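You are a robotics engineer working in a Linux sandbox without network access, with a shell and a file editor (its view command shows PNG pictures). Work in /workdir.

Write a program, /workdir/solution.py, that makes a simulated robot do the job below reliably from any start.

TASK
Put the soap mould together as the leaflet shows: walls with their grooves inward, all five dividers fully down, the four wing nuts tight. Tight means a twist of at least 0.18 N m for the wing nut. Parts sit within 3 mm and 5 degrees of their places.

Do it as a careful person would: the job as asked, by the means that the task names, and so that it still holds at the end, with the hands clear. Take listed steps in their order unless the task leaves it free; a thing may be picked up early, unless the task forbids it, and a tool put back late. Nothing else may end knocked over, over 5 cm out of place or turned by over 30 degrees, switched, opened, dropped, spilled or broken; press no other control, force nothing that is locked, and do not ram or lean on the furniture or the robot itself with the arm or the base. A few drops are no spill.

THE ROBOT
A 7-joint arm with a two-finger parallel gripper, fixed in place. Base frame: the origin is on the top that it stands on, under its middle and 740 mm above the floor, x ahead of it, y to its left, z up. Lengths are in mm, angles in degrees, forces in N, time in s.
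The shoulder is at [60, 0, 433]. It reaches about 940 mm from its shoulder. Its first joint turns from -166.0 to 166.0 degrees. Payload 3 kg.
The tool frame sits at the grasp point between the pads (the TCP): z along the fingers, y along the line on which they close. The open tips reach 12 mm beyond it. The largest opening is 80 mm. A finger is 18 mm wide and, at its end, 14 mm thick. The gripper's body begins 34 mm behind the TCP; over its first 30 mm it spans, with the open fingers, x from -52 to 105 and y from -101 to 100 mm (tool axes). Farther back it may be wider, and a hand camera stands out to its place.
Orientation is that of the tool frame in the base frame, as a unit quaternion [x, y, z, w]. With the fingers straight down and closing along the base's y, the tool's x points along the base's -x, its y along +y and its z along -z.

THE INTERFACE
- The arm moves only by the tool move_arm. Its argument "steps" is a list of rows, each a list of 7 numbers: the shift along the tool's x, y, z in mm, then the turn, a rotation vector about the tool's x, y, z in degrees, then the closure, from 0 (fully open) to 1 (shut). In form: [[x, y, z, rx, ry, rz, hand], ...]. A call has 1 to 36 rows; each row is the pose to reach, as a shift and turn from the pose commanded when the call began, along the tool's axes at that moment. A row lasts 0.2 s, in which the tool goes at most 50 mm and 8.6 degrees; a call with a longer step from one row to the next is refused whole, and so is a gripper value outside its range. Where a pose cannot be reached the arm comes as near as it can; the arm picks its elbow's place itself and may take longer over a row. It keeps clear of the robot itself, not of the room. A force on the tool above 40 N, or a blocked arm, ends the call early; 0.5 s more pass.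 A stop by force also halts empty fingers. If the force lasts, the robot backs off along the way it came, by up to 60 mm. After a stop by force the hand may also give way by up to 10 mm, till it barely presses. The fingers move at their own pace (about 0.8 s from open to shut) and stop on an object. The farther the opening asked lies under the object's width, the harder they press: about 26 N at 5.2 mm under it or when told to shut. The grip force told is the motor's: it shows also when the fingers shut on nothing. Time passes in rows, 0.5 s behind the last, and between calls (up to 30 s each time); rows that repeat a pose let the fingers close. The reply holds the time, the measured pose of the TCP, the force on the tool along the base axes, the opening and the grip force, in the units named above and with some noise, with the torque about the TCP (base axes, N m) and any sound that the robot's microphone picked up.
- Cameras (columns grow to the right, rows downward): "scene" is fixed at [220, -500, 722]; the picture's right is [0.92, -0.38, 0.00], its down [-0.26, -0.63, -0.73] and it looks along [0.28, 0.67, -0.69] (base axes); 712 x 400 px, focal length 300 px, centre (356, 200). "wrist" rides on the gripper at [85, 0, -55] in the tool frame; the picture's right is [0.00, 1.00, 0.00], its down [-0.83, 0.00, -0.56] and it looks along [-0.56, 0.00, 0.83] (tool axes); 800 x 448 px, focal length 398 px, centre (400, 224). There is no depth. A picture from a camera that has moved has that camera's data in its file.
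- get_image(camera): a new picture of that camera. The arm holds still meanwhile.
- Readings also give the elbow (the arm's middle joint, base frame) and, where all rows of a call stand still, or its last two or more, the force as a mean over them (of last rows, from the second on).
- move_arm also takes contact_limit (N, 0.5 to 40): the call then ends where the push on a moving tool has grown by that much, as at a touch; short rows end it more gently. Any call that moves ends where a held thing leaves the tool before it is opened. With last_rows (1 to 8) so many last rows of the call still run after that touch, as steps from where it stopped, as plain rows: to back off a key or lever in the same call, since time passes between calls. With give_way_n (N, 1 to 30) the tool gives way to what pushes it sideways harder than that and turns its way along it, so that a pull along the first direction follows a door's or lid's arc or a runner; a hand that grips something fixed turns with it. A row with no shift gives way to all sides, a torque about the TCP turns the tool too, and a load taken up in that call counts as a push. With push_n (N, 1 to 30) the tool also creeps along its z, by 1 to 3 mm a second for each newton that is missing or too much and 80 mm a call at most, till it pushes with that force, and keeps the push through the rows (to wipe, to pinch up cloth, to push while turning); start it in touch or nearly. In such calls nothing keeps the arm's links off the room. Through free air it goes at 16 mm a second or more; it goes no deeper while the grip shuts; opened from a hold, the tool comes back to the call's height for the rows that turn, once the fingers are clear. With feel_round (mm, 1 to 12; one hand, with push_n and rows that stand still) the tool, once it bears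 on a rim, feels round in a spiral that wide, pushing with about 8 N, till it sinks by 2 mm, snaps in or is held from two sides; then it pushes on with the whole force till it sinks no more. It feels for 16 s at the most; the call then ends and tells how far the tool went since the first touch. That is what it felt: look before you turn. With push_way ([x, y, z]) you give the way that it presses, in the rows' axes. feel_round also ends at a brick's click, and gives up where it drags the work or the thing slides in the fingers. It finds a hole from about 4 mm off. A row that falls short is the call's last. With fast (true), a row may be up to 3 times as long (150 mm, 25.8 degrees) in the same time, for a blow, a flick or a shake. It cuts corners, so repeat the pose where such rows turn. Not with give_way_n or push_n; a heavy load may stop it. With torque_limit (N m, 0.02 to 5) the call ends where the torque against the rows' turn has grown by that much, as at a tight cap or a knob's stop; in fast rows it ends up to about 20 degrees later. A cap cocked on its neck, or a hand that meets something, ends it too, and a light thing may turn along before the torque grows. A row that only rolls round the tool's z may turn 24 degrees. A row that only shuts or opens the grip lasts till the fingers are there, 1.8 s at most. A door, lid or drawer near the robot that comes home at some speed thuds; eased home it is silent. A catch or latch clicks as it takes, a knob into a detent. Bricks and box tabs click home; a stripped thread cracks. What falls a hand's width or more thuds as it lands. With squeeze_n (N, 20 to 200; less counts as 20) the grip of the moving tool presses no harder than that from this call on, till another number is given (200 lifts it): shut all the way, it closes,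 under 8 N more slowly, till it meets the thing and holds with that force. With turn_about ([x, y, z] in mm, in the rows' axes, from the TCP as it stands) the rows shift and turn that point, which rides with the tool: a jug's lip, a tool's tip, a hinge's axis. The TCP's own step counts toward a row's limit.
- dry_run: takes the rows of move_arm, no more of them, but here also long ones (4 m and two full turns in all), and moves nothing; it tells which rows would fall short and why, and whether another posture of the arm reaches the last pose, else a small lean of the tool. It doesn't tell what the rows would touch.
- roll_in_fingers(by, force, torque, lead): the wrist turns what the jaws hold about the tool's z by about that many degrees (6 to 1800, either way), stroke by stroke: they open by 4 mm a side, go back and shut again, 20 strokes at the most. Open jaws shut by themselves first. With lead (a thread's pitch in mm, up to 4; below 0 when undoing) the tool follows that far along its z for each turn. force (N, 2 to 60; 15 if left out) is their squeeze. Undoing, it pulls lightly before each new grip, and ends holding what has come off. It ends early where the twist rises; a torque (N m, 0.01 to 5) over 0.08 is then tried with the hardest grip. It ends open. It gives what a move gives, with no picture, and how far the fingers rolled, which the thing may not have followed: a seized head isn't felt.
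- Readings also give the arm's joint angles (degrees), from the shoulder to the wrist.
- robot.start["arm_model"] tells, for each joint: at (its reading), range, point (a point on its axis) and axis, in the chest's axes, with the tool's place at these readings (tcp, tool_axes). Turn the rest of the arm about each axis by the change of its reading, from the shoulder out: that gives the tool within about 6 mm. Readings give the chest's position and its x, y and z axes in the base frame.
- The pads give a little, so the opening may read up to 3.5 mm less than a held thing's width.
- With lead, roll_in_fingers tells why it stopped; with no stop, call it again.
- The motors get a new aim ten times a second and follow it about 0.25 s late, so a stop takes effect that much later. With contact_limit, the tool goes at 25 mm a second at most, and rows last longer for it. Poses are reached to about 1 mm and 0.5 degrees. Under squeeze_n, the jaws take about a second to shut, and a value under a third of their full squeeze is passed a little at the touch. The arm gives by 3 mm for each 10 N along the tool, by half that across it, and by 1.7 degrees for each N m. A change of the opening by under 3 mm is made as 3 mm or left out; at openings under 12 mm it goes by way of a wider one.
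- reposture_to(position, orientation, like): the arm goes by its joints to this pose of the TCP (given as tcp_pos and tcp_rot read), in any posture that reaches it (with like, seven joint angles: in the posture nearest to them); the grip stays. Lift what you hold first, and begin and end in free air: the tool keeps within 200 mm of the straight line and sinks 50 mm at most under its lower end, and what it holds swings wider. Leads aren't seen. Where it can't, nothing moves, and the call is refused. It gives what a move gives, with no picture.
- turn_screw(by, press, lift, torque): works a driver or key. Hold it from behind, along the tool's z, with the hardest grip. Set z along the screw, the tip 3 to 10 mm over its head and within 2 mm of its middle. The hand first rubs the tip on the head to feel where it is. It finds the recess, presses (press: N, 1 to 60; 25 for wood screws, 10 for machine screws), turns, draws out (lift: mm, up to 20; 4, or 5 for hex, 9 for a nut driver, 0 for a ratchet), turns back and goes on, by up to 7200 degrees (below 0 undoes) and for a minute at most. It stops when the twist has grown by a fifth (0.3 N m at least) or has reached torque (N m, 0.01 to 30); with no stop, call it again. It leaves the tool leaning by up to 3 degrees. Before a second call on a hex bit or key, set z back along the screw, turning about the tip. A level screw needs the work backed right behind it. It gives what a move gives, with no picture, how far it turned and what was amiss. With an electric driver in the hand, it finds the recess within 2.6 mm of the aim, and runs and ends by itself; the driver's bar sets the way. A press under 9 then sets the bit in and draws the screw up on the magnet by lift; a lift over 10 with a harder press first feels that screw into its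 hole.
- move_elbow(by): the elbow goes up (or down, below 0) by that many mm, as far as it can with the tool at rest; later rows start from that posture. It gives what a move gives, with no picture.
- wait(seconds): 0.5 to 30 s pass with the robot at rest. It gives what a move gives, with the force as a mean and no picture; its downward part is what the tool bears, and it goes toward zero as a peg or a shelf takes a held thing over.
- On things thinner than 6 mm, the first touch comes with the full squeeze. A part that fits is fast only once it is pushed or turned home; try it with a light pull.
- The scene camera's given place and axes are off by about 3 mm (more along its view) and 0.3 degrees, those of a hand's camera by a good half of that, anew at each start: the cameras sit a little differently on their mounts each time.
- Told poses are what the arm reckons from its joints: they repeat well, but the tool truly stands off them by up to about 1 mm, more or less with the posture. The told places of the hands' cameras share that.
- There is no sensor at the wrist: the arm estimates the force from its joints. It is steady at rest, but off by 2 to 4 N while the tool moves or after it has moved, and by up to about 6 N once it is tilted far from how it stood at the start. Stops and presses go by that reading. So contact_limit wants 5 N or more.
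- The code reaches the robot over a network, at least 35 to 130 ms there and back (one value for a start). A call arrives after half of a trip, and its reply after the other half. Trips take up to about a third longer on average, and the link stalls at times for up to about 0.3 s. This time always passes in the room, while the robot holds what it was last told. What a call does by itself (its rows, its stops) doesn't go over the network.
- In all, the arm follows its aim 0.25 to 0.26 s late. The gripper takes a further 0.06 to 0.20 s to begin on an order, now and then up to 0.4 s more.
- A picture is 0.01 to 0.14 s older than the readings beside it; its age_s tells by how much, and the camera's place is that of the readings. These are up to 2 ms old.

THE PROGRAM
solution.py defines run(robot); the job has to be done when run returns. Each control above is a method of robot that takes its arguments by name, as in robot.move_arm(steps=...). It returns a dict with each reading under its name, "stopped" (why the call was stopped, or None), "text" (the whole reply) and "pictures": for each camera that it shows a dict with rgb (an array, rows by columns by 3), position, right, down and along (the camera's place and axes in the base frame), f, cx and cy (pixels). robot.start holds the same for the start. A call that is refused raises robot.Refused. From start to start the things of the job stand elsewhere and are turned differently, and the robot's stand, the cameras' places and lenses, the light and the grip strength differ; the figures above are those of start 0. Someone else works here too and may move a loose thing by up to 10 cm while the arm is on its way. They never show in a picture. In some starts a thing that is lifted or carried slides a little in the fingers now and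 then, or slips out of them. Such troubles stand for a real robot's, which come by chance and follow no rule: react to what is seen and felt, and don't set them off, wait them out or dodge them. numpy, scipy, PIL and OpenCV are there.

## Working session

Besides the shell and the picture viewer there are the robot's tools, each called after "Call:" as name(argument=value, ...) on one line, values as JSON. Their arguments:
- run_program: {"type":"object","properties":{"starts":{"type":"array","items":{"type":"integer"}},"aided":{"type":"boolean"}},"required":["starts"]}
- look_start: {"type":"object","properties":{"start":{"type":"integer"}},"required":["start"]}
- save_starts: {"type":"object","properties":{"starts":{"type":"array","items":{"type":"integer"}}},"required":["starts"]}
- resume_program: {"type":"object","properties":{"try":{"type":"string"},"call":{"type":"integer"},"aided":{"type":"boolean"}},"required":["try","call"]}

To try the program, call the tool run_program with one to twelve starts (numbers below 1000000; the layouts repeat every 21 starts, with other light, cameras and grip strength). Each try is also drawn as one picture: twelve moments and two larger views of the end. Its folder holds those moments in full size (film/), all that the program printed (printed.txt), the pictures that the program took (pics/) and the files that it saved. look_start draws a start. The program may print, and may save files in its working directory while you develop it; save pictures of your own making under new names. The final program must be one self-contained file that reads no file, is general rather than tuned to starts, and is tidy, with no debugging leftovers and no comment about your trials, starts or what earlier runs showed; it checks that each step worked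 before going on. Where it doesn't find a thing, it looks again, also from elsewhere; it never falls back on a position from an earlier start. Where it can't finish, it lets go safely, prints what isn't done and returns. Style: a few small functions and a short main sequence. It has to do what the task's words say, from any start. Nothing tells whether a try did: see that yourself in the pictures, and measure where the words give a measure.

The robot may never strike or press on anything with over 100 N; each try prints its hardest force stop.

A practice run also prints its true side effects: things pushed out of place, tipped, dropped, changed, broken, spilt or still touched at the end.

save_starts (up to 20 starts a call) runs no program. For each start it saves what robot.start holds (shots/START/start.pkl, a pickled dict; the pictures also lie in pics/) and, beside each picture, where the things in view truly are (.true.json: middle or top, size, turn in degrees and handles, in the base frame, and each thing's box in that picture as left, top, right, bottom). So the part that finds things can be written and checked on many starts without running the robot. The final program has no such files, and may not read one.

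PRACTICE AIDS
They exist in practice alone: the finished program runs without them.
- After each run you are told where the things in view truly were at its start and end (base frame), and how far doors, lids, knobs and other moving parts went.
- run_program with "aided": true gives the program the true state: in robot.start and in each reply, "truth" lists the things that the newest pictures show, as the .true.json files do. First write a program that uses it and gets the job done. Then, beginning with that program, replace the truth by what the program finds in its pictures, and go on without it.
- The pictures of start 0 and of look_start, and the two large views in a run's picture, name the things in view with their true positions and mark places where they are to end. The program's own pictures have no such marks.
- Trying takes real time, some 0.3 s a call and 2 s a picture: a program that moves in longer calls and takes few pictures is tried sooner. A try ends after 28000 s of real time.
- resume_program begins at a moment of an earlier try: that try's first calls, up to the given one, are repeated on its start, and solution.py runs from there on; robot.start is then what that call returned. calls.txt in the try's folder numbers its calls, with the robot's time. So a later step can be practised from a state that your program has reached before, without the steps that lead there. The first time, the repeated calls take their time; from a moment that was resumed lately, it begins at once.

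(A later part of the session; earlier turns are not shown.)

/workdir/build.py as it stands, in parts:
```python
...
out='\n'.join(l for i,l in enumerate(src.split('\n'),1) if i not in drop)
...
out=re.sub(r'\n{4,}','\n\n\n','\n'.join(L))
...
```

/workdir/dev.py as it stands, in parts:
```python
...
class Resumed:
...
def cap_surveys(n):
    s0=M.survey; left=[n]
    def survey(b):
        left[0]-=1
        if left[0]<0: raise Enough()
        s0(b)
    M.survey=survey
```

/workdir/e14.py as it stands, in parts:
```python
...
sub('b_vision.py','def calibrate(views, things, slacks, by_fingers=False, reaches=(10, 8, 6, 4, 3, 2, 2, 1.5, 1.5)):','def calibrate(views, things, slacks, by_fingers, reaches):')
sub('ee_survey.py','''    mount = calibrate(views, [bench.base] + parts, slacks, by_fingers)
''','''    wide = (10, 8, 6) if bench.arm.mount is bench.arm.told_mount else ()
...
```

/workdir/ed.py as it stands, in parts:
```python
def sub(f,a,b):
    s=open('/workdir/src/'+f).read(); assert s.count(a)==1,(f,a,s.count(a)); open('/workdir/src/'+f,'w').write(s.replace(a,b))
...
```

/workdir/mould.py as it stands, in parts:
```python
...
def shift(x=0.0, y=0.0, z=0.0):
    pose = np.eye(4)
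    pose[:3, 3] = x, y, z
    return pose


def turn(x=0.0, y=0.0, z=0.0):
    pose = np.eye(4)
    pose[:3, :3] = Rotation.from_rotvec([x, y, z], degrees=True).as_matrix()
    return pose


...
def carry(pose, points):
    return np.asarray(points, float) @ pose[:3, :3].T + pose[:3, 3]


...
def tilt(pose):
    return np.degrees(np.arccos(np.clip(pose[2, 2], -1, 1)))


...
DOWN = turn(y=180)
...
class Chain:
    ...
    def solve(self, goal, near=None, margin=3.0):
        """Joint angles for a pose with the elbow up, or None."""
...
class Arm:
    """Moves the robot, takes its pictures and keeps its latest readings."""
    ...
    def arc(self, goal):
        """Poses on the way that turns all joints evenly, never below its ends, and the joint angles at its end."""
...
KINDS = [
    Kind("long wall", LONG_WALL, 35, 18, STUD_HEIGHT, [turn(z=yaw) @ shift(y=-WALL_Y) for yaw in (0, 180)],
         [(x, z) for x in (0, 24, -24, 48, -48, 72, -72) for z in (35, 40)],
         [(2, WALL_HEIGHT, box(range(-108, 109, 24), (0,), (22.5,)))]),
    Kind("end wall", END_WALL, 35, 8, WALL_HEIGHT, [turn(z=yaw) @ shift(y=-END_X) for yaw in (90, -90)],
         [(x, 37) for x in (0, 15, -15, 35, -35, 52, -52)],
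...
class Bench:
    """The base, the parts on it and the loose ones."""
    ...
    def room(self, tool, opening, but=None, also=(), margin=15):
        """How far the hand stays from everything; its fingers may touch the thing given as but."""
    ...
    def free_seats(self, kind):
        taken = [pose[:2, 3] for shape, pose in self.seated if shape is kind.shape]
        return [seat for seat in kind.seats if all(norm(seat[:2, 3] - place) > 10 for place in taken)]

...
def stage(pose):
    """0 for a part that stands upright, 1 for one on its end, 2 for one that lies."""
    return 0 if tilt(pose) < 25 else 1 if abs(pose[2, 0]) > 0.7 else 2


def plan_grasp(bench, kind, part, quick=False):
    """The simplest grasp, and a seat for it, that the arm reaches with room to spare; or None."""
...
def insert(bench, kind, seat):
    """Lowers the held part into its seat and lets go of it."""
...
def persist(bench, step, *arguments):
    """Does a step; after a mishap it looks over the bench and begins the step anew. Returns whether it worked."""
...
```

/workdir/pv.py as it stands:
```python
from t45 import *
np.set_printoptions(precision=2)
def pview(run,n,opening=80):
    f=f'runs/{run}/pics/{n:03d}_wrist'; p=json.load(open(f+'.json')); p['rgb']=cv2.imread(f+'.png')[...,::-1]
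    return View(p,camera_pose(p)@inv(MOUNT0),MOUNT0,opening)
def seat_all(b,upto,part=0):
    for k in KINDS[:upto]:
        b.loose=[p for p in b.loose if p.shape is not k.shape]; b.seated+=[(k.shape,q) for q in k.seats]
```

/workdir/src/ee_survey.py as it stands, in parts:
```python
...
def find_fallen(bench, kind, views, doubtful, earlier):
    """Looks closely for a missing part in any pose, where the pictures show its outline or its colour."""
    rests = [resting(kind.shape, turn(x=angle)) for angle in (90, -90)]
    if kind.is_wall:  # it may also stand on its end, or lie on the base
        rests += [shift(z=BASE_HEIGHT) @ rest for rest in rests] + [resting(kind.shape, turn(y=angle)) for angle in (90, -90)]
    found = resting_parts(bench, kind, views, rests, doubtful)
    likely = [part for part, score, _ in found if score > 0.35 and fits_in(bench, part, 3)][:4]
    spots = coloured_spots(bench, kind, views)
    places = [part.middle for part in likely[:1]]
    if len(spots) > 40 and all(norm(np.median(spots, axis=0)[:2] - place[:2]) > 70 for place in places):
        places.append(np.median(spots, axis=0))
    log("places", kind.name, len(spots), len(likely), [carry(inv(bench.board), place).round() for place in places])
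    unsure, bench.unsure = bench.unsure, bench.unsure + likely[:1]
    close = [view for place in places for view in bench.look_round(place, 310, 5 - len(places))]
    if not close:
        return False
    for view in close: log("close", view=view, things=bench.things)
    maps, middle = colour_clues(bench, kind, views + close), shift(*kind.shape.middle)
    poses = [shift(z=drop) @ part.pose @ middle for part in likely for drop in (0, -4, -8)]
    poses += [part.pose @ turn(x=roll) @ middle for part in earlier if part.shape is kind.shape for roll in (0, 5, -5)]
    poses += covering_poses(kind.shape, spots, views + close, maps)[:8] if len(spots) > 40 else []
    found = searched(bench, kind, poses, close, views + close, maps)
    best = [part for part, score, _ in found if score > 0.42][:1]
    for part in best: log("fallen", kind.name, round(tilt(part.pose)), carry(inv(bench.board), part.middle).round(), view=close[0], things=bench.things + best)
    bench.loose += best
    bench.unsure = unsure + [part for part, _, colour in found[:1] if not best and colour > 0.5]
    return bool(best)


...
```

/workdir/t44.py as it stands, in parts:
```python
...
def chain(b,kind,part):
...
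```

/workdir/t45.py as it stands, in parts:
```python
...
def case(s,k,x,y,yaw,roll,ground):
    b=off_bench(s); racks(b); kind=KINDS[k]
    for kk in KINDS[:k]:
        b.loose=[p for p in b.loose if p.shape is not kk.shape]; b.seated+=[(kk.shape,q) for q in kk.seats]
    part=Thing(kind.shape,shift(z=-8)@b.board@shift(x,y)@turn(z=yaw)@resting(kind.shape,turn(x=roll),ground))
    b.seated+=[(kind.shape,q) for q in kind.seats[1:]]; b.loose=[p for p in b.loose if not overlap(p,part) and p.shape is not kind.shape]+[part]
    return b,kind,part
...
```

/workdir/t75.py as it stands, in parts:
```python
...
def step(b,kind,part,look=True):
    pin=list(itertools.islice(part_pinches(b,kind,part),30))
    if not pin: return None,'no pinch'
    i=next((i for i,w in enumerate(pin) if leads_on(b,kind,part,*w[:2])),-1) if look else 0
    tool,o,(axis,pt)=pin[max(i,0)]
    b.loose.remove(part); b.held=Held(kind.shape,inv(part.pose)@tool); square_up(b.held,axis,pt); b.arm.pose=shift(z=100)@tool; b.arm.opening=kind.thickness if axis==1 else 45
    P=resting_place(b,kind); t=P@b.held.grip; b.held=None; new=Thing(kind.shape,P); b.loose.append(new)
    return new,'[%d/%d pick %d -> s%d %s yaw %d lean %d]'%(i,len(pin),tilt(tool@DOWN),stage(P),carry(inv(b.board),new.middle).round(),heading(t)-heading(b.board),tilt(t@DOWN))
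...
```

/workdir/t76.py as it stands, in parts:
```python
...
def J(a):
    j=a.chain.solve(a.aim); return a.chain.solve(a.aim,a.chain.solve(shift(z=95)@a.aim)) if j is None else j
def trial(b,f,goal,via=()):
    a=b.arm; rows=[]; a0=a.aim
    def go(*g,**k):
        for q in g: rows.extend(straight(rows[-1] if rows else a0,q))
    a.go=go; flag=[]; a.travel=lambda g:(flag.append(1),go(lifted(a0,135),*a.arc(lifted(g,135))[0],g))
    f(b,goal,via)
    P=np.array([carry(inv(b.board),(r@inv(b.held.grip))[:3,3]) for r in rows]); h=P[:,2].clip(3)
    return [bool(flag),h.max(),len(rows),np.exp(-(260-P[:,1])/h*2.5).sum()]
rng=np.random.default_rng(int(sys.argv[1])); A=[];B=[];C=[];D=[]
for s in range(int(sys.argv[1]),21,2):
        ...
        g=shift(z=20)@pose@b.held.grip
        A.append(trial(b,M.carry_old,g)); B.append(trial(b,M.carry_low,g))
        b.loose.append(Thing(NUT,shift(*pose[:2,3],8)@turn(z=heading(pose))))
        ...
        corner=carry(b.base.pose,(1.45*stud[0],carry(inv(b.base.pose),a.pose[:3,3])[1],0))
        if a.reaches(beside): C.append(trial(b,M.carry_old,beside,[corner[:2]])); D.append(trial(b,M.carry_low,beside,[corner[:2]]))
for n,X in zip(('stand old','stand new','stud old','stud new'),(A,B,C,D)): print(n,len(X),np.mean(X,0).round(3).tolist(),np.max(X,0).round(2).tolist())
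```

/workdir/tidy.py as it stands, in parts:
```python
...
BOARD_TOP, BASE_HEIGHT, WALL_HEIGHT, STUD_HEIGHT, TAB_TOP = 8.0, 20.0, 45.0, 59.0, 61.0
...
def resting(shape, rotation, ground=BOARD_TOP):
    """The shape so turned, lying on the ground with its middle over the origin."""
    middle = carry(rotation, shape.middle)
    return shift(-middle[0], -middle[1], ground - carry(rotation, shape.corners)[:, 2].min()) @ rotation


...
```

```bash
cd /workdir && python - <<'E'
s=open('t76.py').read()
s=s.replace("return a.chain.solve(a.aim,a.chain.solve(shift(z=95)@a.aim)) if j is None else j","return a.chain.solve(a.aim,a.chain.solve(shift(z=95)@a.aim) if a.chain.solve(shift(z=95)@a.aim) is not None else a.chain.solve(shift(z=95)@a.aim@turn(z=0))) if j is None else j")
s=s.replace("        A.append(trial(b,M.carry_old,g)); B.append(trial(b,M.carry_low,g))","""        if a.joints is None: a.joints=a.chain.solve(tool,a.chain.solve(shift(z=115)@tool))
        A.append(trial(b,M.carry_old,g)); B.append(trial(b,M.carry_low,g))
        if B[-1][0]: why(b,g,())""")
s=s.replace("D.append(trial(b,M.carry_low,beside,[corner[:2]]))","D.append(trial(b,M.carry_low,beside,[corner[:2]])); D[-1][0] and why(b,beside,[corner[:2]])")
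s=s.replace("rng=np.random","""def why(b,g,via):
    W=[]; d0=M.drawn_in
    M.drawn_in=lambda *a:(W.append(d0(*a)),W[-1])[1]; r=trial(b,M.carry_low,g,via); M.drawn_in=d0
    print(s,'via' if len(via) else '',round(r[3],1),'from',carry(inv(b.board),b.arm.aim[:3,3]).round(),round(tilt(b.arm.aim@DOWN)),'to',carry(inv(b.board),g[:3,3]).round(),round(tilt(g@DOWN)),len(W[0]),b.arm.joints,b.arm.arc(g)[1])
    for w in W[-3:]:
        j=None; bad=None
        for i,p in enumerate(w):
            j=b.arm.chain.solve(p,j)
            if j is None: bad=i; break
            last=j
        print('    h',round(w[0][2,3]),'room',round(min(b.room(p,30,margin=12) for p in w)),'ik fails at',bad,'of',len(w),last if bad else '')
rng=np.random""",1)
open('t76.py','w').write(s)
E
(OMP_NUM_THREADS=1 timeout 560 python t76.py 0 > o0.txt 2>&1 &  OMP_NUM_THREADS=1 timeout 560 python t76.py 1 > o1.txt 2>&1; wait); cat o0.txt o1.txt
```

```text
0  16.4 from [ 78. 204.  36.] 44 to [191. 180.  39.] 35 30 [ 18.23  45.08  -0.   119.66 -93.65  40.8  -22.22] [ 10.28  57.39  -0.   114.34  13.07 -26.9   -3.26]
    h 149 room 12 ik fails at 28 of 34 [  10.16   38.75   -0.    111.5   100.57   -0.83 -103.11]
    h 149 room 12 ik fails at 26 of 31 [  13.32   39.32   -0.    110.72  101.03   -2.42 -100.82]
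    h 149 room 12 ik fails at 25 of 29 [ 16.43  40.02  -0.   109.85 100.66  -3.98 -97.75]
0 via 0.2 from [-125.  157.   36.] 0 to [-162.  -74.  102.] 0 45 [  9.28  35.44  -0.   159.5   -0.   -14.94  99.27] [ -32.82   18.93    0.    164.14   -0.     -3.07 -154.2 ]
    h 148 room 12 ik fails at 4 of 46 [  3.36   7.5    0.01 170.12  -1.26   2.38  89.56]
    h 148 room 12 ik fails at 4 of 45 [  6.17   7.15   0.01 170.91  -2.07   1.93  88.11]
    h 148 room 12 ik fails at 4 of 45 [  9.18   7.32   0.01 170.54  -1.82   2.14  90.86]
0  2.1 from [-31. 203.  36.] 44 to [191. 180.  39.] 33 31 [  2.8   39.19  -0.   134.7   93.33  43.3    8.8 ] [ 10.33  56.46   0.   114.33  13.91 -23.99  -4.07]
    h 149 room 12 ik fails at 30 of 35 [ -6.94  38.49   0.   112.59 -97.11  -1.84  96.45]
    h 149 room 12 ik fails at 29 of 32 [  -3.69   39.73    0.    108.88 -108.04   -1.18  107.31]
    h 149 room 12 ik fails at 28 of 30 [  -0.76   39.52    0.    109.52 -104.2     0.4   105.98]
0 via 0.1 from [-25. 142.  36.] 0 to [-162.  -74.  102.] 0 47 [  5.02  36.89  -0.   144.55   0.    -1.45  95.01] [ -32.82   18.93    0.    164.14   -0.     -3.07 -154.2 ]
    h 148 room 12 ik fails at 15 of 47 [  3.23   7.66   0.01 169.76  -1.66   2.57  30.94]
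    h 148 room 12 ik fails at 16 of 47 [  4.7    7.12   0.01 170.97  -2.3    1.9   28.13]
    h 148 room 12 ik fails at 16 of 47 [  6.28   7.19   0.01 170.83  -2.19   1.98  29.61]
2 via 0.1 from [-75. 142.  36.] 0 to [-162.  -74.  102.] 0 46 [  5.74  35.5   -0.   152.58  -0.01  -8.08  95.75] [ -32.8    18.84    0.    164.24   -0.     -3.08 -154.17]
    h 148 room 12 ik fails at 10 of 46 [  3.22   7.41   0.01 170.18  -1.91   2.42  54.88]
    h 148 room 12 ik fails at 10 of 46 [  4.77   7.45   0.01 170.07  -1.85   2.48  56.37]
    h 148 room 12 ik fails at 10 of 46 [  6.32   7.52   0.01 169.93  -1.77   2.55  57.84]
2 via 0.2 from [-100.  157.   36.] 0 to [-162.  -74.  102.] 0 45 [  8.65  35.28  -0.   156.03  -0.01 -11.31  98.66] [ -32.8    18.84    0.    164.24   -0.     -3.08 -154.17]
    h 148 room 12 ik fails at 8 of 46 [  3.16   7.15   0.01 170.75  -2.28   2.09  69.99]
    h 148 room 12 ik fails at 7 of 45 [  6.15   7.26   0.01 170.52  -2.12   2.23  72.82]
    h 148 room 12 ik fails at 7 of 45 [  9.12   7.42   0.01 170.15  -1.9    2.43  75.57]
20  7.3 from [ 17. 205.  36.] 31 to [-130.  158.   36.] 48 26 [ 36.26  54.94  -0.01 118.05   6.16 -24.03  -1.4 ] [ 52.46  46.47  -0.   117.39 -56.26  55.68 -18.12]
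    h 149 room 12 ik fails at 7 of 29 [ 21.65  32.32   0.01 134.17 -31.88 -12.13  14.15]
    h 149 room 12 ik fails at 5 of 26 [ 26.84  33.52   0.02 131.44 -24.64 -10.18  11.9 ]
    h 149 room 12 ik fails at 4 of 25 [ 32.16  35.01   0.02 128.17 -14.78  -8.     7.1 ]
stand old 88 [0.034, 58.61, 29.489, 0.88] [1.0, 120.37, 58.0, 16.39]
stand new 88 [0.034, 59.973, 32.33, 0.586] [1.0, 120.37, 60.0, 16.39]
stud old 64 [0.062, 88.531, 35.297, 0.502] [1.0, 111.5, 53.0, 2.51]
stud new 64 [0.062, 88.531, 37.844, 0.24] [1.0, 111.5, 57.0, 0.76]
15  3.1 from [ 10. 135.  35.] 19 to [ 25. 189.  37.] 48 21 [-51.06  44.42   0.   141.83 -12.47 -25.06  -4.15] [-27.96  46.67   0.   116.94 -60.75  54.52 -19.35]
    h 148 room 12 ik fails at 2 of 23 [-56.45  24.12   0.   149.31 -32.   -13.12  10.68]
    h 148 room 12 ik fails at 2 of 22 [-55.39  24.02   0.01 149.62 -29.97 -13.24   9.69]
    h 148 room 12 ik fails at 2 of 21 [-54.43  23.95   0.   149.82 -28.49 -13.29   9.14]
17  1.3 from [ 49. 136.  36.] 29 to [ 50. 180.  38.] 47 53 [  22.65   53.93   -0.    118.59  -19.11  -21.84 -174.96] [ 24.47  53.45   0.   101.9   89.22  41.74  34.75]
    h 149 room 12 ik fails at 9 of 55 [  29.89   34.66   -0.03  127.35   18.78   -5.18 -162.51]
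    h 149 room 12 ik fails at 8 of 54 [  28.14   34.99   -0.03  127.58    4.41   -6.34 -155.54]
    h 149 room 12 ik fails at 8 of 53 [  30.85   35.45   -0.03  126.32   16.18   -5.73 -164.77]
19  1.6 from [ 86. 159.  35.] 23 to [ 50. 154.  37.] 23 51 [  11.18   50.4     0.    122.76    4.01  -16.16 -181.25] [  9.05  45.27  -0.   115.94  58.29  26.97  44.55]
    h 148 room 12 ik fails at 6 of 53 [   8.13   32.09   -0.03  132.03    6.37   -5.14 -168.71]
    h 148 room 12 ik fails at 4 of 51 [  11.98   32.64   -0.03  131.11   18.47   -5.65 -183.13]
    h 148 room 12 ik fails at 3 of 51 [  15.43   33.32   -0.03  129.7    28.97   -5.96 -196.37]
stand old 80 [0.038, 59.882, 30.1, 0.693] [1.0, 120.4, 58.0, 9.78]
stand new 80 [0.038, 60.82, 32.962, 0.349] [1.0, 120.4, 63.0, 3.06]
stud old 50 [0.0, 87.0, 33.74, 0.458] [0.0, 87.0, 53.0, 2.9]
stud new 50 [0.0, 87.0, 36.42, 0.232] [0.0, 87.0, 56.0, 0.79]
```

```bash
cd /workdir && cat > solution.py <<'E'
import sys; sys.path.insert(0,'/workdir')
from dev import *
def run(robot):
    print(robot.start.get('text'))
    bench=Bench(Arm(Resumed(robot,111))); kind=KINDS[0]; cap_surveys(6)
    try:
        while bench.free_seats(kind):
            if not persist(bench,place,kind):
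                print('FAILED',kind.name,bench.trouble); return
    except Enough: print('ENOUGH'); return
    print('OK')
E
```

```text
(no output)
```

Call:
resume_program(try="058_start111", call=248)

```text
start 111: the program ran to its end; ended at 869 s after 181 calls; force stops 0; side effects: none; picture: runs/064_start111/film.png
truly, at the start (base frame, mm): long wall middle [909.0, -41.0, 31.0], turned -73.0 degrees; end wall middle [295.0, -87.0, 31.0], turned 180.0 degrees; long wall middle [820.0, -25.0, 31.0], turned -90.0 degrees; end wall middle [295.0, -135.0, 31.0], turned 180.0 degrees; long divider middle [768.0, -25.0, 39.0], turned -90.0 degrees; long divider middle [723.0, -25.0, 39.0], turned -90.0 degrees; cross divider middle [295.0, -39.0, 39.0], turned 180.0 degrees; cross divider middle [295.0, 6.0, 39.0], turned -180.0 degrees; cross divider middle [295.0, 51.0, 39.0], turned -180.0 degrees; wing nut middle [518.0, 176.0, 6.0], turned 178.0 degrees; wing nut middle [651.0, 134.0, 14.0], turned -56.0 degrees; wing nut middle [428.0, 126.0, 13.0], turned -48.0 degrees; wing nut middle [528.0, 66.0, 13.0], turned 36.0 degrees; soap mould board middle [550.0, 0.0, 10.0], turned -180.0 degrees; mould base middle [550.0, -55.0, 48.0], turned 180.0 degrees; leaflet middle [591.0, -343.0, 133.0], turned 165.0 degrees
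truly, at the end (base frame, mm): long wall middle [551.0, 17.0, 51.0], turned 180.0 degrees; end wall middle [295.0, -87.0, 31.0], turned 180.0 degrees; long wall middle [551.0, -127.0, 51.0], turned 0.0 degrees; end wall middle [295.0, -135.0, 31.0], turned 180.0 degrees; long divider middle [768.0, -25.0, 39.0], turned -90.0 degrees; long divider middle [723.0, -25.0, 39.0], turned -90.0 degrees; cross divider middle [295.0, -39.0, 39.0], turned 180.0 degrees; cross divider middle [295.0, 6.0, 39.0], turned 180.0 degrees; cross divider middle [295.0, 51.0, 39.0], turned 180.0 degrees; wing nut middle [650.0, 102.0, 17.0], turned -2.0 degrees; wing nut middle [428.0, 129.0, 17.0], turned -30.0 degrees; wing nut middle [746.0, 126.0, 17.0], turned 59.0 degrees; soap mould board middle [550.0, 0.0, 10.0], turned 180.0 degrees; mould base middle [550.0, -55.0, 48.0], turned 180.0 degrees; leaflet middle [591.0, -343.0, 133.0], turned 165.0 degrees
time: 482.4
tcp_pos: [891.7, -22.7, 158.1]
tcp_rot: [0.595, 0.79, 0.081, 0.123]
ft_force: [-0.2, 1.0, -0.8]
mean force: [-0.04, 0.86, -0.76]
torque: [-0.02, 0.05, -0.09]
opening: 18.1
grip_force: 43.8
joint angles: [2.1, 67.6, -6.2, 56.7, 7.1, 39.0, 69.7]
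elbow: [384.1, 2.8, 478.0]
joints allow a turn about the tool's z of: [60.0, -300.0]
chest position: [-0.0, -0.1, 432.8]
chest axes: [[1.0, 0.0, 0.0], [0.0, 1.0, 0.0], [0.0, 0.0, 1.0]]
OK
```

```bash
cd /workdir; cut -c1-170 runs/064_start111/log.txt | grep -v "^speck\|close$"
```

```text
base 0.45 [551.06 -55.5   27.9   -0.02  -0.02   0.15]
base 0.41 [551.43 -54.7   27.57  -0.02  -0.01   0.23]
base 0.39 [551.6  -54.79  27.56  -0.02   0.02   0.44]
base 0.40 [551.57 -56.07  27.85  -0.02   0.     0.21]
TROUBLE place the base of the mould is not to be seen 504.60 [575.3 -15.2 471.4] 79.90
base 0.43 [549.27 -55.7   28.17  -0.02   0.01   0.23]
base 0.40 [551.14 -54.98  27.69  -0.02  -0.01   0.23]
base 0.40 [551.74 -54.77  27.51  -0.02   0.03   0.58]
base 0.41 [551.65 -56.19  27.68  -0.01   0.     0.26]
TROUBLE place the base of the mould is not to be seen 525.30 [574.7 -16.7 471.5] 79.90
base 0.45 [550.81 -55.79  28.    -0.02  -0.02   0.21]
follow 0.38 [551.69 -54.68  29.03   0.13   0.05  -0.1 ]
found cross divider 0.85 0.72 0 [-256.   62.   31.]
found cross divider 0.84 0.70 0 [-256.  107.   31.]
found cross divider 0.84 0.67 0 [-256.   17.   31.]
found long divider 0.79 0.67 0 [172.  29.  30.]
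found long divider 0.76 0.67 0 [217.  29.  30.]
found end wall 0.76 0.67 0 [-257.  -79.   22.]
found end wall 0.83 0.66 1 [-257.  -31.   22.]
found long wall 0.65 0.62 0 [ -1. -73.  42.]
mount [-0.48 -0.57 -1.64  0.2  -0.06  0.24] [549.75 -56.14  28.    -0.04   0.01  -0.08]
places long wall 503 4 [array([321.,   3.,   9.]), array([288.,  84.,  12.])]
fits [(0.73, 0.81, 90, 321.0, 3.0, 9.0), (0.73, 0.81, 90, 321.0, 3.0, 9.0), (0.73, 0.81, 90, 321.0, 3.0, 9.0), (0.73, 0.81, 90, 321.0, 3.0, 9.0)]
[7] fallen long wall 90 [321.   3.   9.]
[8] again 0.73 [ 0.55  0.25 -0.02  0.    0.05  0.  ]
[9] seated 0.72 [ 0.69 -0.   -0.08  0.06  0.06  0.05] 0.04
hold 2 [-108.     0.    22.5] 63.60 30.94 [-107.04   12.58   22.2   -45.72  109.6  -119.17]
[10] again 0.75 [ 0.48  0.12 -0.37  0.01  0.03  0.04]
touch 0.51 [-0.44 -0.09 -0.1  -0.05 -0.07  0.02]
pinched 45.50 43.60
[11] swung 0.34 [-2.2   0.12  3.57 -2.01 21.38  1.11]
TROUBLE place a part has slipped in the fingers 669.10 [837.1  48.2 129.2] 44.90
STILL HELD
[12] swung 0.74 [-1.67 -0.38  5.81 -0.36 35.3   2.07]
place [ 60. 137. 122.] [-1. -0.  0.] 23.79
[13] swung 0.78 [ 0.01 -0.08  0.27 -0.25  1.53  0.34]
lowered [-0.33 -0.3   0.33  0.43  0.13 -0.19] [0.3, -0.9, -0.1]
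follow 0.62 [550.21 -56.14  27.79  -0.     0.04   0.06]
found cross divider 0.82 0.71 0 [-255.  106.   30.]
found cross divider 0.84 0.70 0 [-256.   61.   31.]
found cross divider 0.83 0.66 0 [-255.   16.   31.]
found long divider 0.66 0.64 0 [218.  30.  31.]
found long divider 0.65 0.63 0 [173.  30.  31.]
found end wall 0.75 0.71 0 [-255.  -80.   23.]
found end wall 0.82 0.69 1 [-256.  -32.   22.]
doubt long wall 0.78 0.47 90 [ 60. 135. 122.]
mount [-0.4  -0.58 -1.66  0.2  -0.09  0.25] [549.74 -56.43  28.    -0.    -0.03  -0.12]
places long wall 599 4 [array([ 60., 135., 122.])]
fits [(0.72, 0.79, 90, 60.0, 135.0, 122.0), (0.72, 0.79, 90, 60.0, 135.0, 122.0), (0.72, 0.79, 90, 60.0, 135.0, 122.0), (0.72, 0.79, 90, 60.0, 135.0, 122.0)]
[18] fallen long wall 90 [ 60. 135. 122.]
hold 1 (-48, 0, 40) 30.00 45.00 [-55.65   0.    42.01   0.   135.04  -0.  ]
[19] again 0.64 [1.21 0.32 0.17 0.01 0.16 0.15]
touch -3.53 [-2.66 -0.25  2.61 -0.02  0.06  0.01]
pinched 18.10 43.60
[20] swung 0.70 [-0.51  0.13  0.67 -0.08 -0.16  0.09]
place [-30.03  -0.29  42.48] [-0.  0.  1.] 44.87
[21] swung 0.70 [ 0.07 -0.05  0.15  0.14  0.22 -0.05]
lowered [-0.44 -0.4  -0.4   0.23 -0.09 -0.03] [-0.9, -1.8, -2.2]
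[22] again 0.75 [ 0.1  -1.03 -0.56  0.01  0.01 -0.2 ]
closed 18.10 44.50 [-0.1, -1.7, 2.9] [ 0.08  0.07  0.72  0.13 -0.03  0.26]
marks 0.72 [-0.04 -0.73 -0.13] 0.01 [-0.05 -0.83 -0.23]
[23] held 0.77 [-0.04  0.07 -0.73 -0.04 -0.13  0.11] False
[24] mould 0.74 [ 0.5   0.67 -0.19  0.02  0.02  0.07]
marks 0.71 [-0.03 -0.7  -0.09] 0.01 [-0.06 -0.78 -0.17]
[25] held 0.77 [-0.03  0.08 -0.7  -0.04 -0.09  0.11] False
[26] mould 0.74 [ 0.07 -0.07  0.02  0.02  0.02 -0.03]
down 0 stopped in row 5 [  0.12   0.35 -56.93   0.15  -0.08   0.02] [-0.1, 0.2, -1.0]
marks 0.71 [-0.04 -0.7  -0.1 ] 0.03 [-0.08 -0.79 -0.18]
[27] held 0.77 [-0.04  0.08 -0.7  -0.06 -0.1   0.1 ] False
[28] mould 0.74 [-0.14  0.03  0.1   0.02  0.01 -0.  ]
down 1 None [-0.3  -0.39  0.59 -0.12  0.15  0.02] [-3.8, -1.3, 7.3]
[29] seated 0.74 [ 0.32  0.02 -0.66  0.09 -0.13 -0.02] -0.38
```

```bash
cd /workdir && cat > t77.py <<'E'
from t75 import *
rng=np.random.default_rng(int(sys.argv[1]))
extra=[(int(rng.integers(21)),k,x+rng.uniform(-10,10),y+rng.uniform(-8,8),yaw+rng.uniform(-10,10),rng.choice([-90,90]),g) for k,x,y,yaw,g in ((1,-255,-58,0,8),(1,0,0,30,28),(1,0,150,30,8),(2,280,30,90,8),(2,0,150,0,8),(3,-255,150,0,8),(3,50,150,70,8))]
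for c in list(CASES[int(sys.argv[1])::2])+extra:
    res=[]
    for look in (False,True):
        b,kind,part=case(*c); t0=time.time(); out=[]
        for k in range(3):
            try: part,txt=step(b,kind,part,look)
            except Trouble as e: out.append(str(e)); break
            out.append(txt)
            if part is None or (stage(part.pose)==0 and plan_grasp(b,kind,part)): break
        res.append(' '.join(out)+' %ds'%(time.time()-t0))
    print(c[0],kind.name,np.round(c[2:]).tolist(),res[1] if res[0][:-4].replace('[0/','')==res[1][:-4].replace('[0/','') else '\n    plain '+res[0]+'\n    ahead '+res[1],flush=True)
E
python -c "import dev"; (OMP_NUM_THREADS=1 timeout 500 python t77.py 0 > o0.txt 2>&1 &  OMP_NUM_THREADS=1 timeout 500 python t77.py 1 > o1.txt 2>&1; wait); cat o0.txt o1.txt; python build.py
```

```text
2 long wall [400.0, 110.0, 76.0, 95.0, 0.0] no pinch 0s
4 long wall [300, 35, 90, 90, 8] 
    plain [0/2 pick 16 -> s2 [ 30. 187.   9.] yaw 0 lean 14] [0/30 pick 39 -> s1 [ 60. 137. 122.] yaw -119 lean 50] [0/30 pick 44 -> s0 [ 30. 187.  22.] yaw 0 lean 45] 4s
    ahead [-1/2 pick 16 -> s2 [ 30. 187.   9.] yaw 0 lean 14] [0/30 pick 39 -> s1 [ 60. 137. 122.] yaw -119 lean 50] [0/30 pick 44 -> s0 [ 30. 187.  22.] yaw 0 lean 45] 5s
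15 end wall [-255, -58, 0, -90, 20] [0/30 pick 35 -> s1 [ 90. 137.  66.] yaw 30 lean 55] [0/30 pick 45 -> s0 [ 90. 162.  22.] yaw 210 lean 44] 3s
15 long divider [195, 30, 90, -90, 20] 
    plain [0/30 pick 0 -> s2 [ 90. 162.   2.] yaw -90 lean 0] [0/30 pick 44 -> s0 [150. 162.  30.] yaw -90 lean 45] 2s
    ahead [-1/30 pick 0 -> s2 [ 90. 162.   2.] yaw -90 lean 0] [0/30 pick 44 -> s0 [150. 162.  30.] yaw -90 lean 45] 2s
15 cross divider [-255, 40, 0, 90, 20] [0/30 pick 44 -> s0 [ -0. 162.  30.] yaw 59 lean 45] 4s
17 end wall [-260.0, -65.0, -10.0, 90.0, 8.0] no pinch 0s
3 end wall [8.0, 2.0, 35.0, 90.0, 28.0] 
    plain [0/11 pick 0 -> s2 [-30. 187.   4.] yaw 0 lean 0] [0/30 pick 44 -> s1 [ 30. 112.  66.] yaw -90 lean 45] [0/30 pick 45 -> s0 [  0. 162.  22.] yaw -29 lean 44] 4s
    ahead [-1/11 pick 0 -> s2 [-30. 187.   4.] yaw 0 lean 0] [0/30 pick 44 -> s1 [ 30. 112.  66.] yaw -90 lean 45] [0/30 pick 45 -> s0 [  0. 162.  22.] yaw -29 lean 44] 4s
13 end wall [9.0, 155.0, 20.0, 90.0, 8.0] [0/8 pick 44 -> s1 [ 30. 112.  66.] yaw -89 lean 45] [0/30 pick 45 -> s0 [-30. 162.  22.] yaw -150 lean 44] 2s
8 long divider [271.0, 34.0, 84.0, 90.0, 8.0] 
    plain [0/30 pick 0 -> s2 [270.  37.   2.] yaw -90 lean 0] [0/30 pick 39 -> s0 [  0. 112.  30.] yaw 90 lean 50] 1s
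    ahead [-1/30 pick 0 -> s2 [270.  37.   2.] yaw -90 lean 0] [0/30 pick 39 -> s0 [  0. 112.  30.] yaw 90 lean 50] 1s
1 long divider [1.0, 147.0, -2.0, 90.0, 8.0] 
    plain [0/18 pick 4 -> s2 [270.  37.   2.] yaw 180 lean 4] [0/30 pick 39 -> s0 [-60. 112.  30.] yaw 90 lean 50] 3s
    ahead [-1/18 pick 4 -> s2 [270.  37.   2.] yaw 180 lean 4] [0/30 pick 39 -> s0 [-60. 112.  30.] yaw 90 lean 50] 4s
8 cross divider [-263.0, 153.0, 3.0, -90.0, 8.0] [0/30 pick 44 -> s0 [-30. 112.  30.] yaw 90 lean 45] 0s
5 cross divider [48.0, 158.0, 80.0, 90.0, 8.0] 
    plain [0/30 pick 0 -> s2 [150. 162.   2.] yaw 180 lean 0] [0/30 pick 44 -> s0 [ 30. 162.  30.] yaw 59 lean 45] 1s
    ahead [-1/30 pick 0 -> s2 [150. 162.   2.] yaw 180 lean 0] [0/30 pick 44 -> s0 [ 30. 162.  30.] yaw 59 lean 45] 1s
17 long wall [300, 35, 90, -90, 8] [0/9 pick 30 -> s1 [  0. 137. 122.] yaw -89 lean 60] [0/30 pick 44 -> s0 [-60. 187.  22.] yaw 0 lean 45] 2s
4 end wall [-255, -58, 0, 90, 20] [0/30 pick 35 -> s1 [ 60. 137.  66.] yaw 30 lean 55] [0/30 pick 44 -> s0 [ 30. 162.  22.] yaw 29 lean 45] 4s
4 long divider [255, 30, 90, 90, 8] 
    plain [0/30 pick 0 -> s2 [180. 162.   2.] yaw -180 lean 0] [0/30 pick 44 -> s0 [180. 162.  30.] yaw -90 lean 45] 1s
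    ahead [-1/30 pick 0 -> s2 [180. 162.   2.] yaw -180 lean 0] [0/30 pick 44 -> s0 [180. 162.  30.] yaw -90 lean 45] 3s
4 cross divider [-255, 140, 0, -90, 8] 
    plain [0/23 pick 20 -> s2 [150. 162.   2.] yaw 0 lean 20] [0/30 pick 44 -> s0 [  0. 162.  30.] yaw 60 lean 45] 2s
    ahead [-1/23 pick 20 -> s2 [150. 162.   2.] yaw 0 lean 20] [0/30 pick 44 -> s0 [  0. 162.  30.] yaw 60 lean 45] 3s
1 cross divider [-255, 40, 0, 40, 8] [0/20 pick 9 -> s0 [-30. 112.  30.] yaw -90 lean 49] 0s
9 end wall [-246.0, -64.0, 9.0, 90.0, 8.0] no pinch 0s
5 end wall [-2.0, 5.0, 28.0, -90.0, 28.0] 
    plain [0/6 pick 0 -> s2 [ 30. 187.   4.] yaw -180 lean 0] [0/30 pick 44 -> s1 [ 60. 137.  66.] yaw 0 lean 45] [0/30 pick 45 -> s0 [ 60. 162.  22.] yaw -150 lean 44] 3s
    ahead [-1/6 pick 0 -> s2 [ 30. 187.   4.] yaw -180 lean 0] [0/30 pick 44 -> s1 [ 60. 137.  66.] yaw 0 lean 45] [0/30 pick 45 -> s0 [ 60. 162.  22.] yaw -150 lean 44] 4s
13 end wall [-9.0, 154.0, 31.0, 90.0, 8.0] [0/30 pick 44 -> s1 [ 30. 112.  66.] yaw -90 lean 45] [0/30 pick 45 -> s0 [-30. 162.  22.] yaw -150 lean 44] 1s
17 long divider [286.0, 27.0, 89.0, -90.0, 8.0] [0/30 pick 44 -> s0 [-60. 112.  30.] yaw 90 lean 45] 0s
20 long divider [-2.0, 145.0, -5.0, -90.0, 8.0] [0/26 pick 44 -> s0 [-60. 112.  30.] yaw 90 lean 45] 1s
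0 cross divider [-259.0, 150.0, 10.0, 90.0, 8.0] 
    plain [0/28 pick 25 -> s2 [270.  62.   2.] yaw -90 lean 25] [0/30 pick 39 -> s0 [ 90. 162.  30.] yaw 59 lean 50] 2s
    ahead [-1/28 pick 25 -> s2 [270.  62.   2.] yaw -90 lean 25] [0/30 pick 39 -> s0 [ 90. 162.  30.] yaw 59 lean 50] 2s
15 cross divider [54.0, 151.0, 66.0, 90.0, 8.0] 
    plain [0/30 pick 0 -> s2 [150. 162.   2.] yaw 180 lean 0] [0/30 pick 44 -> s0 [150. 162.  30.] yaw -90 lean 45] 1s
    ahead [-1/30 pick 0 -> s2 [150. 162.   2.] yaw 180 lean 0] [0/30 pick 44 -> s0 [150. 162.  30.] yaw -90 lean 45] 2s
2118 lines; over 125: [1106]
```

```bash
cd /workdir && python - <<'E'
from ed import *
sub('ee_survey.py','''    if kind.is_wall:  # it may also stand on its end, or lie on the base
        rests += [shift(z=BASE_HEIGHT) @ rest for rest in rests] + [resting(kind.shape, turn(y=angle)) for angle in (90, -90)]
''','''    if kind.is_wall:  # it may also lie on the base, or stand on its end
        rests += [shift(z=BASE_HEIGHT) @ rest for rest in rests]
        rests += [resting(kind.shape, turn(y=angle)) for angle in (90, -90)]
''')
E
python build.py && cp tidy.py solution.py && python -c "import solution" && python -m pyflakes solution.py 2>/dev/null; diff final_058.py solution.py; rm -rf src_065; cp -r src src_065
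```

```text
2119 lines; over 125: []
5a6
> import copy
1103,1104c1104,1108
<     rests = [turn(x=90), turn(x=-90)] + [turn(y=90), turn(y=-90)] * kind.is_wall
<     found = resting_parts(bench, kind, views, [resting(kind.shape, rest) for rest in rests], doubtful)
---
>     rests = [resting(kind.shape, turn(x=angle)) for angle in (90, -90)]
>     if kind.is_wall:  # it may also lie on the base, or stand on its end
>         rests += [shift(z=BASE_HEIGHT) @ rest for rest in rests]
>         rests += [resting(kind.shape, turn(y=angle)) for angle in (90, -90)]
>     found = resting_parts(bench, kind, views, rests, doubtful)
1521c1525
<         yaw, slope = np.degrees([np.arctan2(-across[0], across[1]), np.arcsin(across[2])])
---
>         yaw, slope = np.degrees([np.arctan2(-across[0], across[1]), np.arcsin(across[2].clip(-1, 1))])
1575c1579
< def can_release(bench, pose):
---
> def can_release(bench, pose, width):
1578c1582
<     return can_go(bench, lifted(tool, BOARD_TOP + tip_depth(tool)), min(bench.arm.opening + 16, 80))
---
>     return can_go(bench, lifted(tool, BOARD_TOP + tip_depth(tool)), min(width + 16, 80))
1581,1583c1585,1587
< def resting_place(bench, kind):
<     """A pose for the held part on a free spot of the board, if possible one from which it can be taken again."""
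<     grip, hand = bench.held.grip, bench.arm.pose[:2, 3]
---
> def free_places(bench, kind, rests, width):
>     """The held part resting in these ways on free spots of the board or the base, the handiest first."""
>     hand = bench.arm.pose[:2, 3]
1586a1591,1603
>     spots += [bench.base.pose @ shift(x, y) for x in (0, 30, -30) for y in (0, 25, -25)] * kind.is_wall
>     for rest, margin, spot, yaw in itertools.product(rests, (16, 8), spots, range(0, 360, 30)):
>         part = Thing(kind.shape, spot @ turn(z=yaw) @ resting(kind.shape, rest, 0))
>         corners = carry(inv(bench.board) @ part.pose, kind.shape.corners)[:, :2]
>         off_base = Thing(kind.shape, shift(z=spot[2, 3] - bench.board[2, 3]) @ part.pose)
>         if ((abs(corners - (0, 55)) < (355, 155)).all() and is_clear(part, bench.things[1:] + bench.racks, margin)
>                 and is_clear(off_base, [bench.base], margin) and can_release(bench, part.pose, width)):
>             yield part
> 
> 
> def resting_place(bench, kind):
>     """A pose for the held part on a free spot, if possible one from which it can be taken again."""
>     grip, width = bench.held.grip, bench.arm.opening
1588,1594c1605,1607
<     for choosy, rest in [*itertools.product((True, False), rests), (False, DOWN @ inv(grip))]:
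<         for spot, yaw in itertools.product(spots, range(0, 360, 30)):
<             part = Thing(kind.shape, spot @ turn(z=yaw) @ resting(kind.shape, rest, 0))
<             corners = carry(inv(bench.board) @ part.pose, kind.shape.corners)[:, :2]
<             if ((abs(corners - (0, 55)) < (355, 155)).all() and is_clear(part, bench.things + bench.racks, 16)
<                     and can_release(bench, part.pose) and (not choosy or may_be_taken(bench, kind, part))):
<                 return part.pose
---
>     handy = (part for part in free_places(bench, kind, rests, width) if may_be_taken(bench, kind, part))
>     for part in itertools.chain(handy, free_places(bench, kind, rests + [DOWN @ inv(grip)], width)):
>         return part.pose
1597a1611,1618
> def leads_on(bench, kind, part, tool, opening):
>     """Is there a spot where the part, so taken, can be set down nearer to upright and be taken again?"""
>     later = copy.copy(bench)
>     later.loose, later.held = [thing for thing in bench.loose if thing is not part], Held(kind.shape, inv(part.pose) @ tool)
>     rests = [rest for _, rest in rests_for(kind, later.held.grip) if stage(rest) < max(stage(part.pose), 1)]
>     return any(may_be_taken(later, kind, place) for place in free_places(later, kind, rests, opening - 12))
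> 
> 
1603c1624
<         if pose is None or not can_release(bench, pose):
---
>         if pose is None or not can_release(bench, pose, arm.opening):
1615c1636,1638
<     for tool, opening, (axis, point) in part_pinches(bench, kind, part):
---
>     pinches = list(itertools.islice(part_pinches(bench, kind, part), 30))
>     helpful = (way for way in pinches if leads_on(bench, kind, part, *way[:2]))
>     for tool, opening, (axis, point) in itertools.chain(helpful, pinches):
1808a1832,1845
> def drawn_in(bench, poses, height, share):
>     """The way through the poses at that height: the higher, the farther it keeps from the table's edge."""
>     way, lane = [shift(z=height) @ pose for pose in poses], max(220 - height, 125)
>     excess = (carry(inv(bench.board), [pose[:3, 3] for pose in way])[:, 1] - lane).clip(0)
>     inner = [shift(*-share * far * bench.board[:2, 1]) @ pose for pose, far in zip(way, excess)]
>     return [way[0], *straight(way[0], inner[0], 25), *inner[1:], *straight(inner[-1], way[-1], 25)]
> 
> 
> def fall_risk(bench, way):
>     """Grows with the chance that a nut which slips on this way bounces off the table."""
>     _, outward, heights = carry(inv(bench.board), [pose[:3, 3] for pose in way]).T
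>     return np.exp(2.5 * (outward - 260) / heights).sum()
> 
> 
1820,1821c1857,1859
<     for height in np.arange(min(arm.aim[2, 3], goal[2, 3]), CRUISE, 15):
<         way = [shift(z=height) @ pose for pose in poses]
---
>     heights = np.arange(min(arm.aim[2, 3], goal[2, 3]), CRUISE + 15, 15)
>     ways = [drawn_in(bench, poses, height, share) for height in heights for share in (1, 0.5, 0)]
>     for way in sorted(ways, key=lambda way: fall_risk(bench, way)):
2026a2065,2067
>     if bench.held and bench.held.shape is not NUT:  # it may still stand under the hand, even on its end
>         part = Thing(bench.held.shape, arm.pose @ inv(bench.held.grip))
>         bench.unsure.append(Thing(part.shape, shift(z=BOARD_TOP - part.bounds[0][2]) @ part.pose))
```

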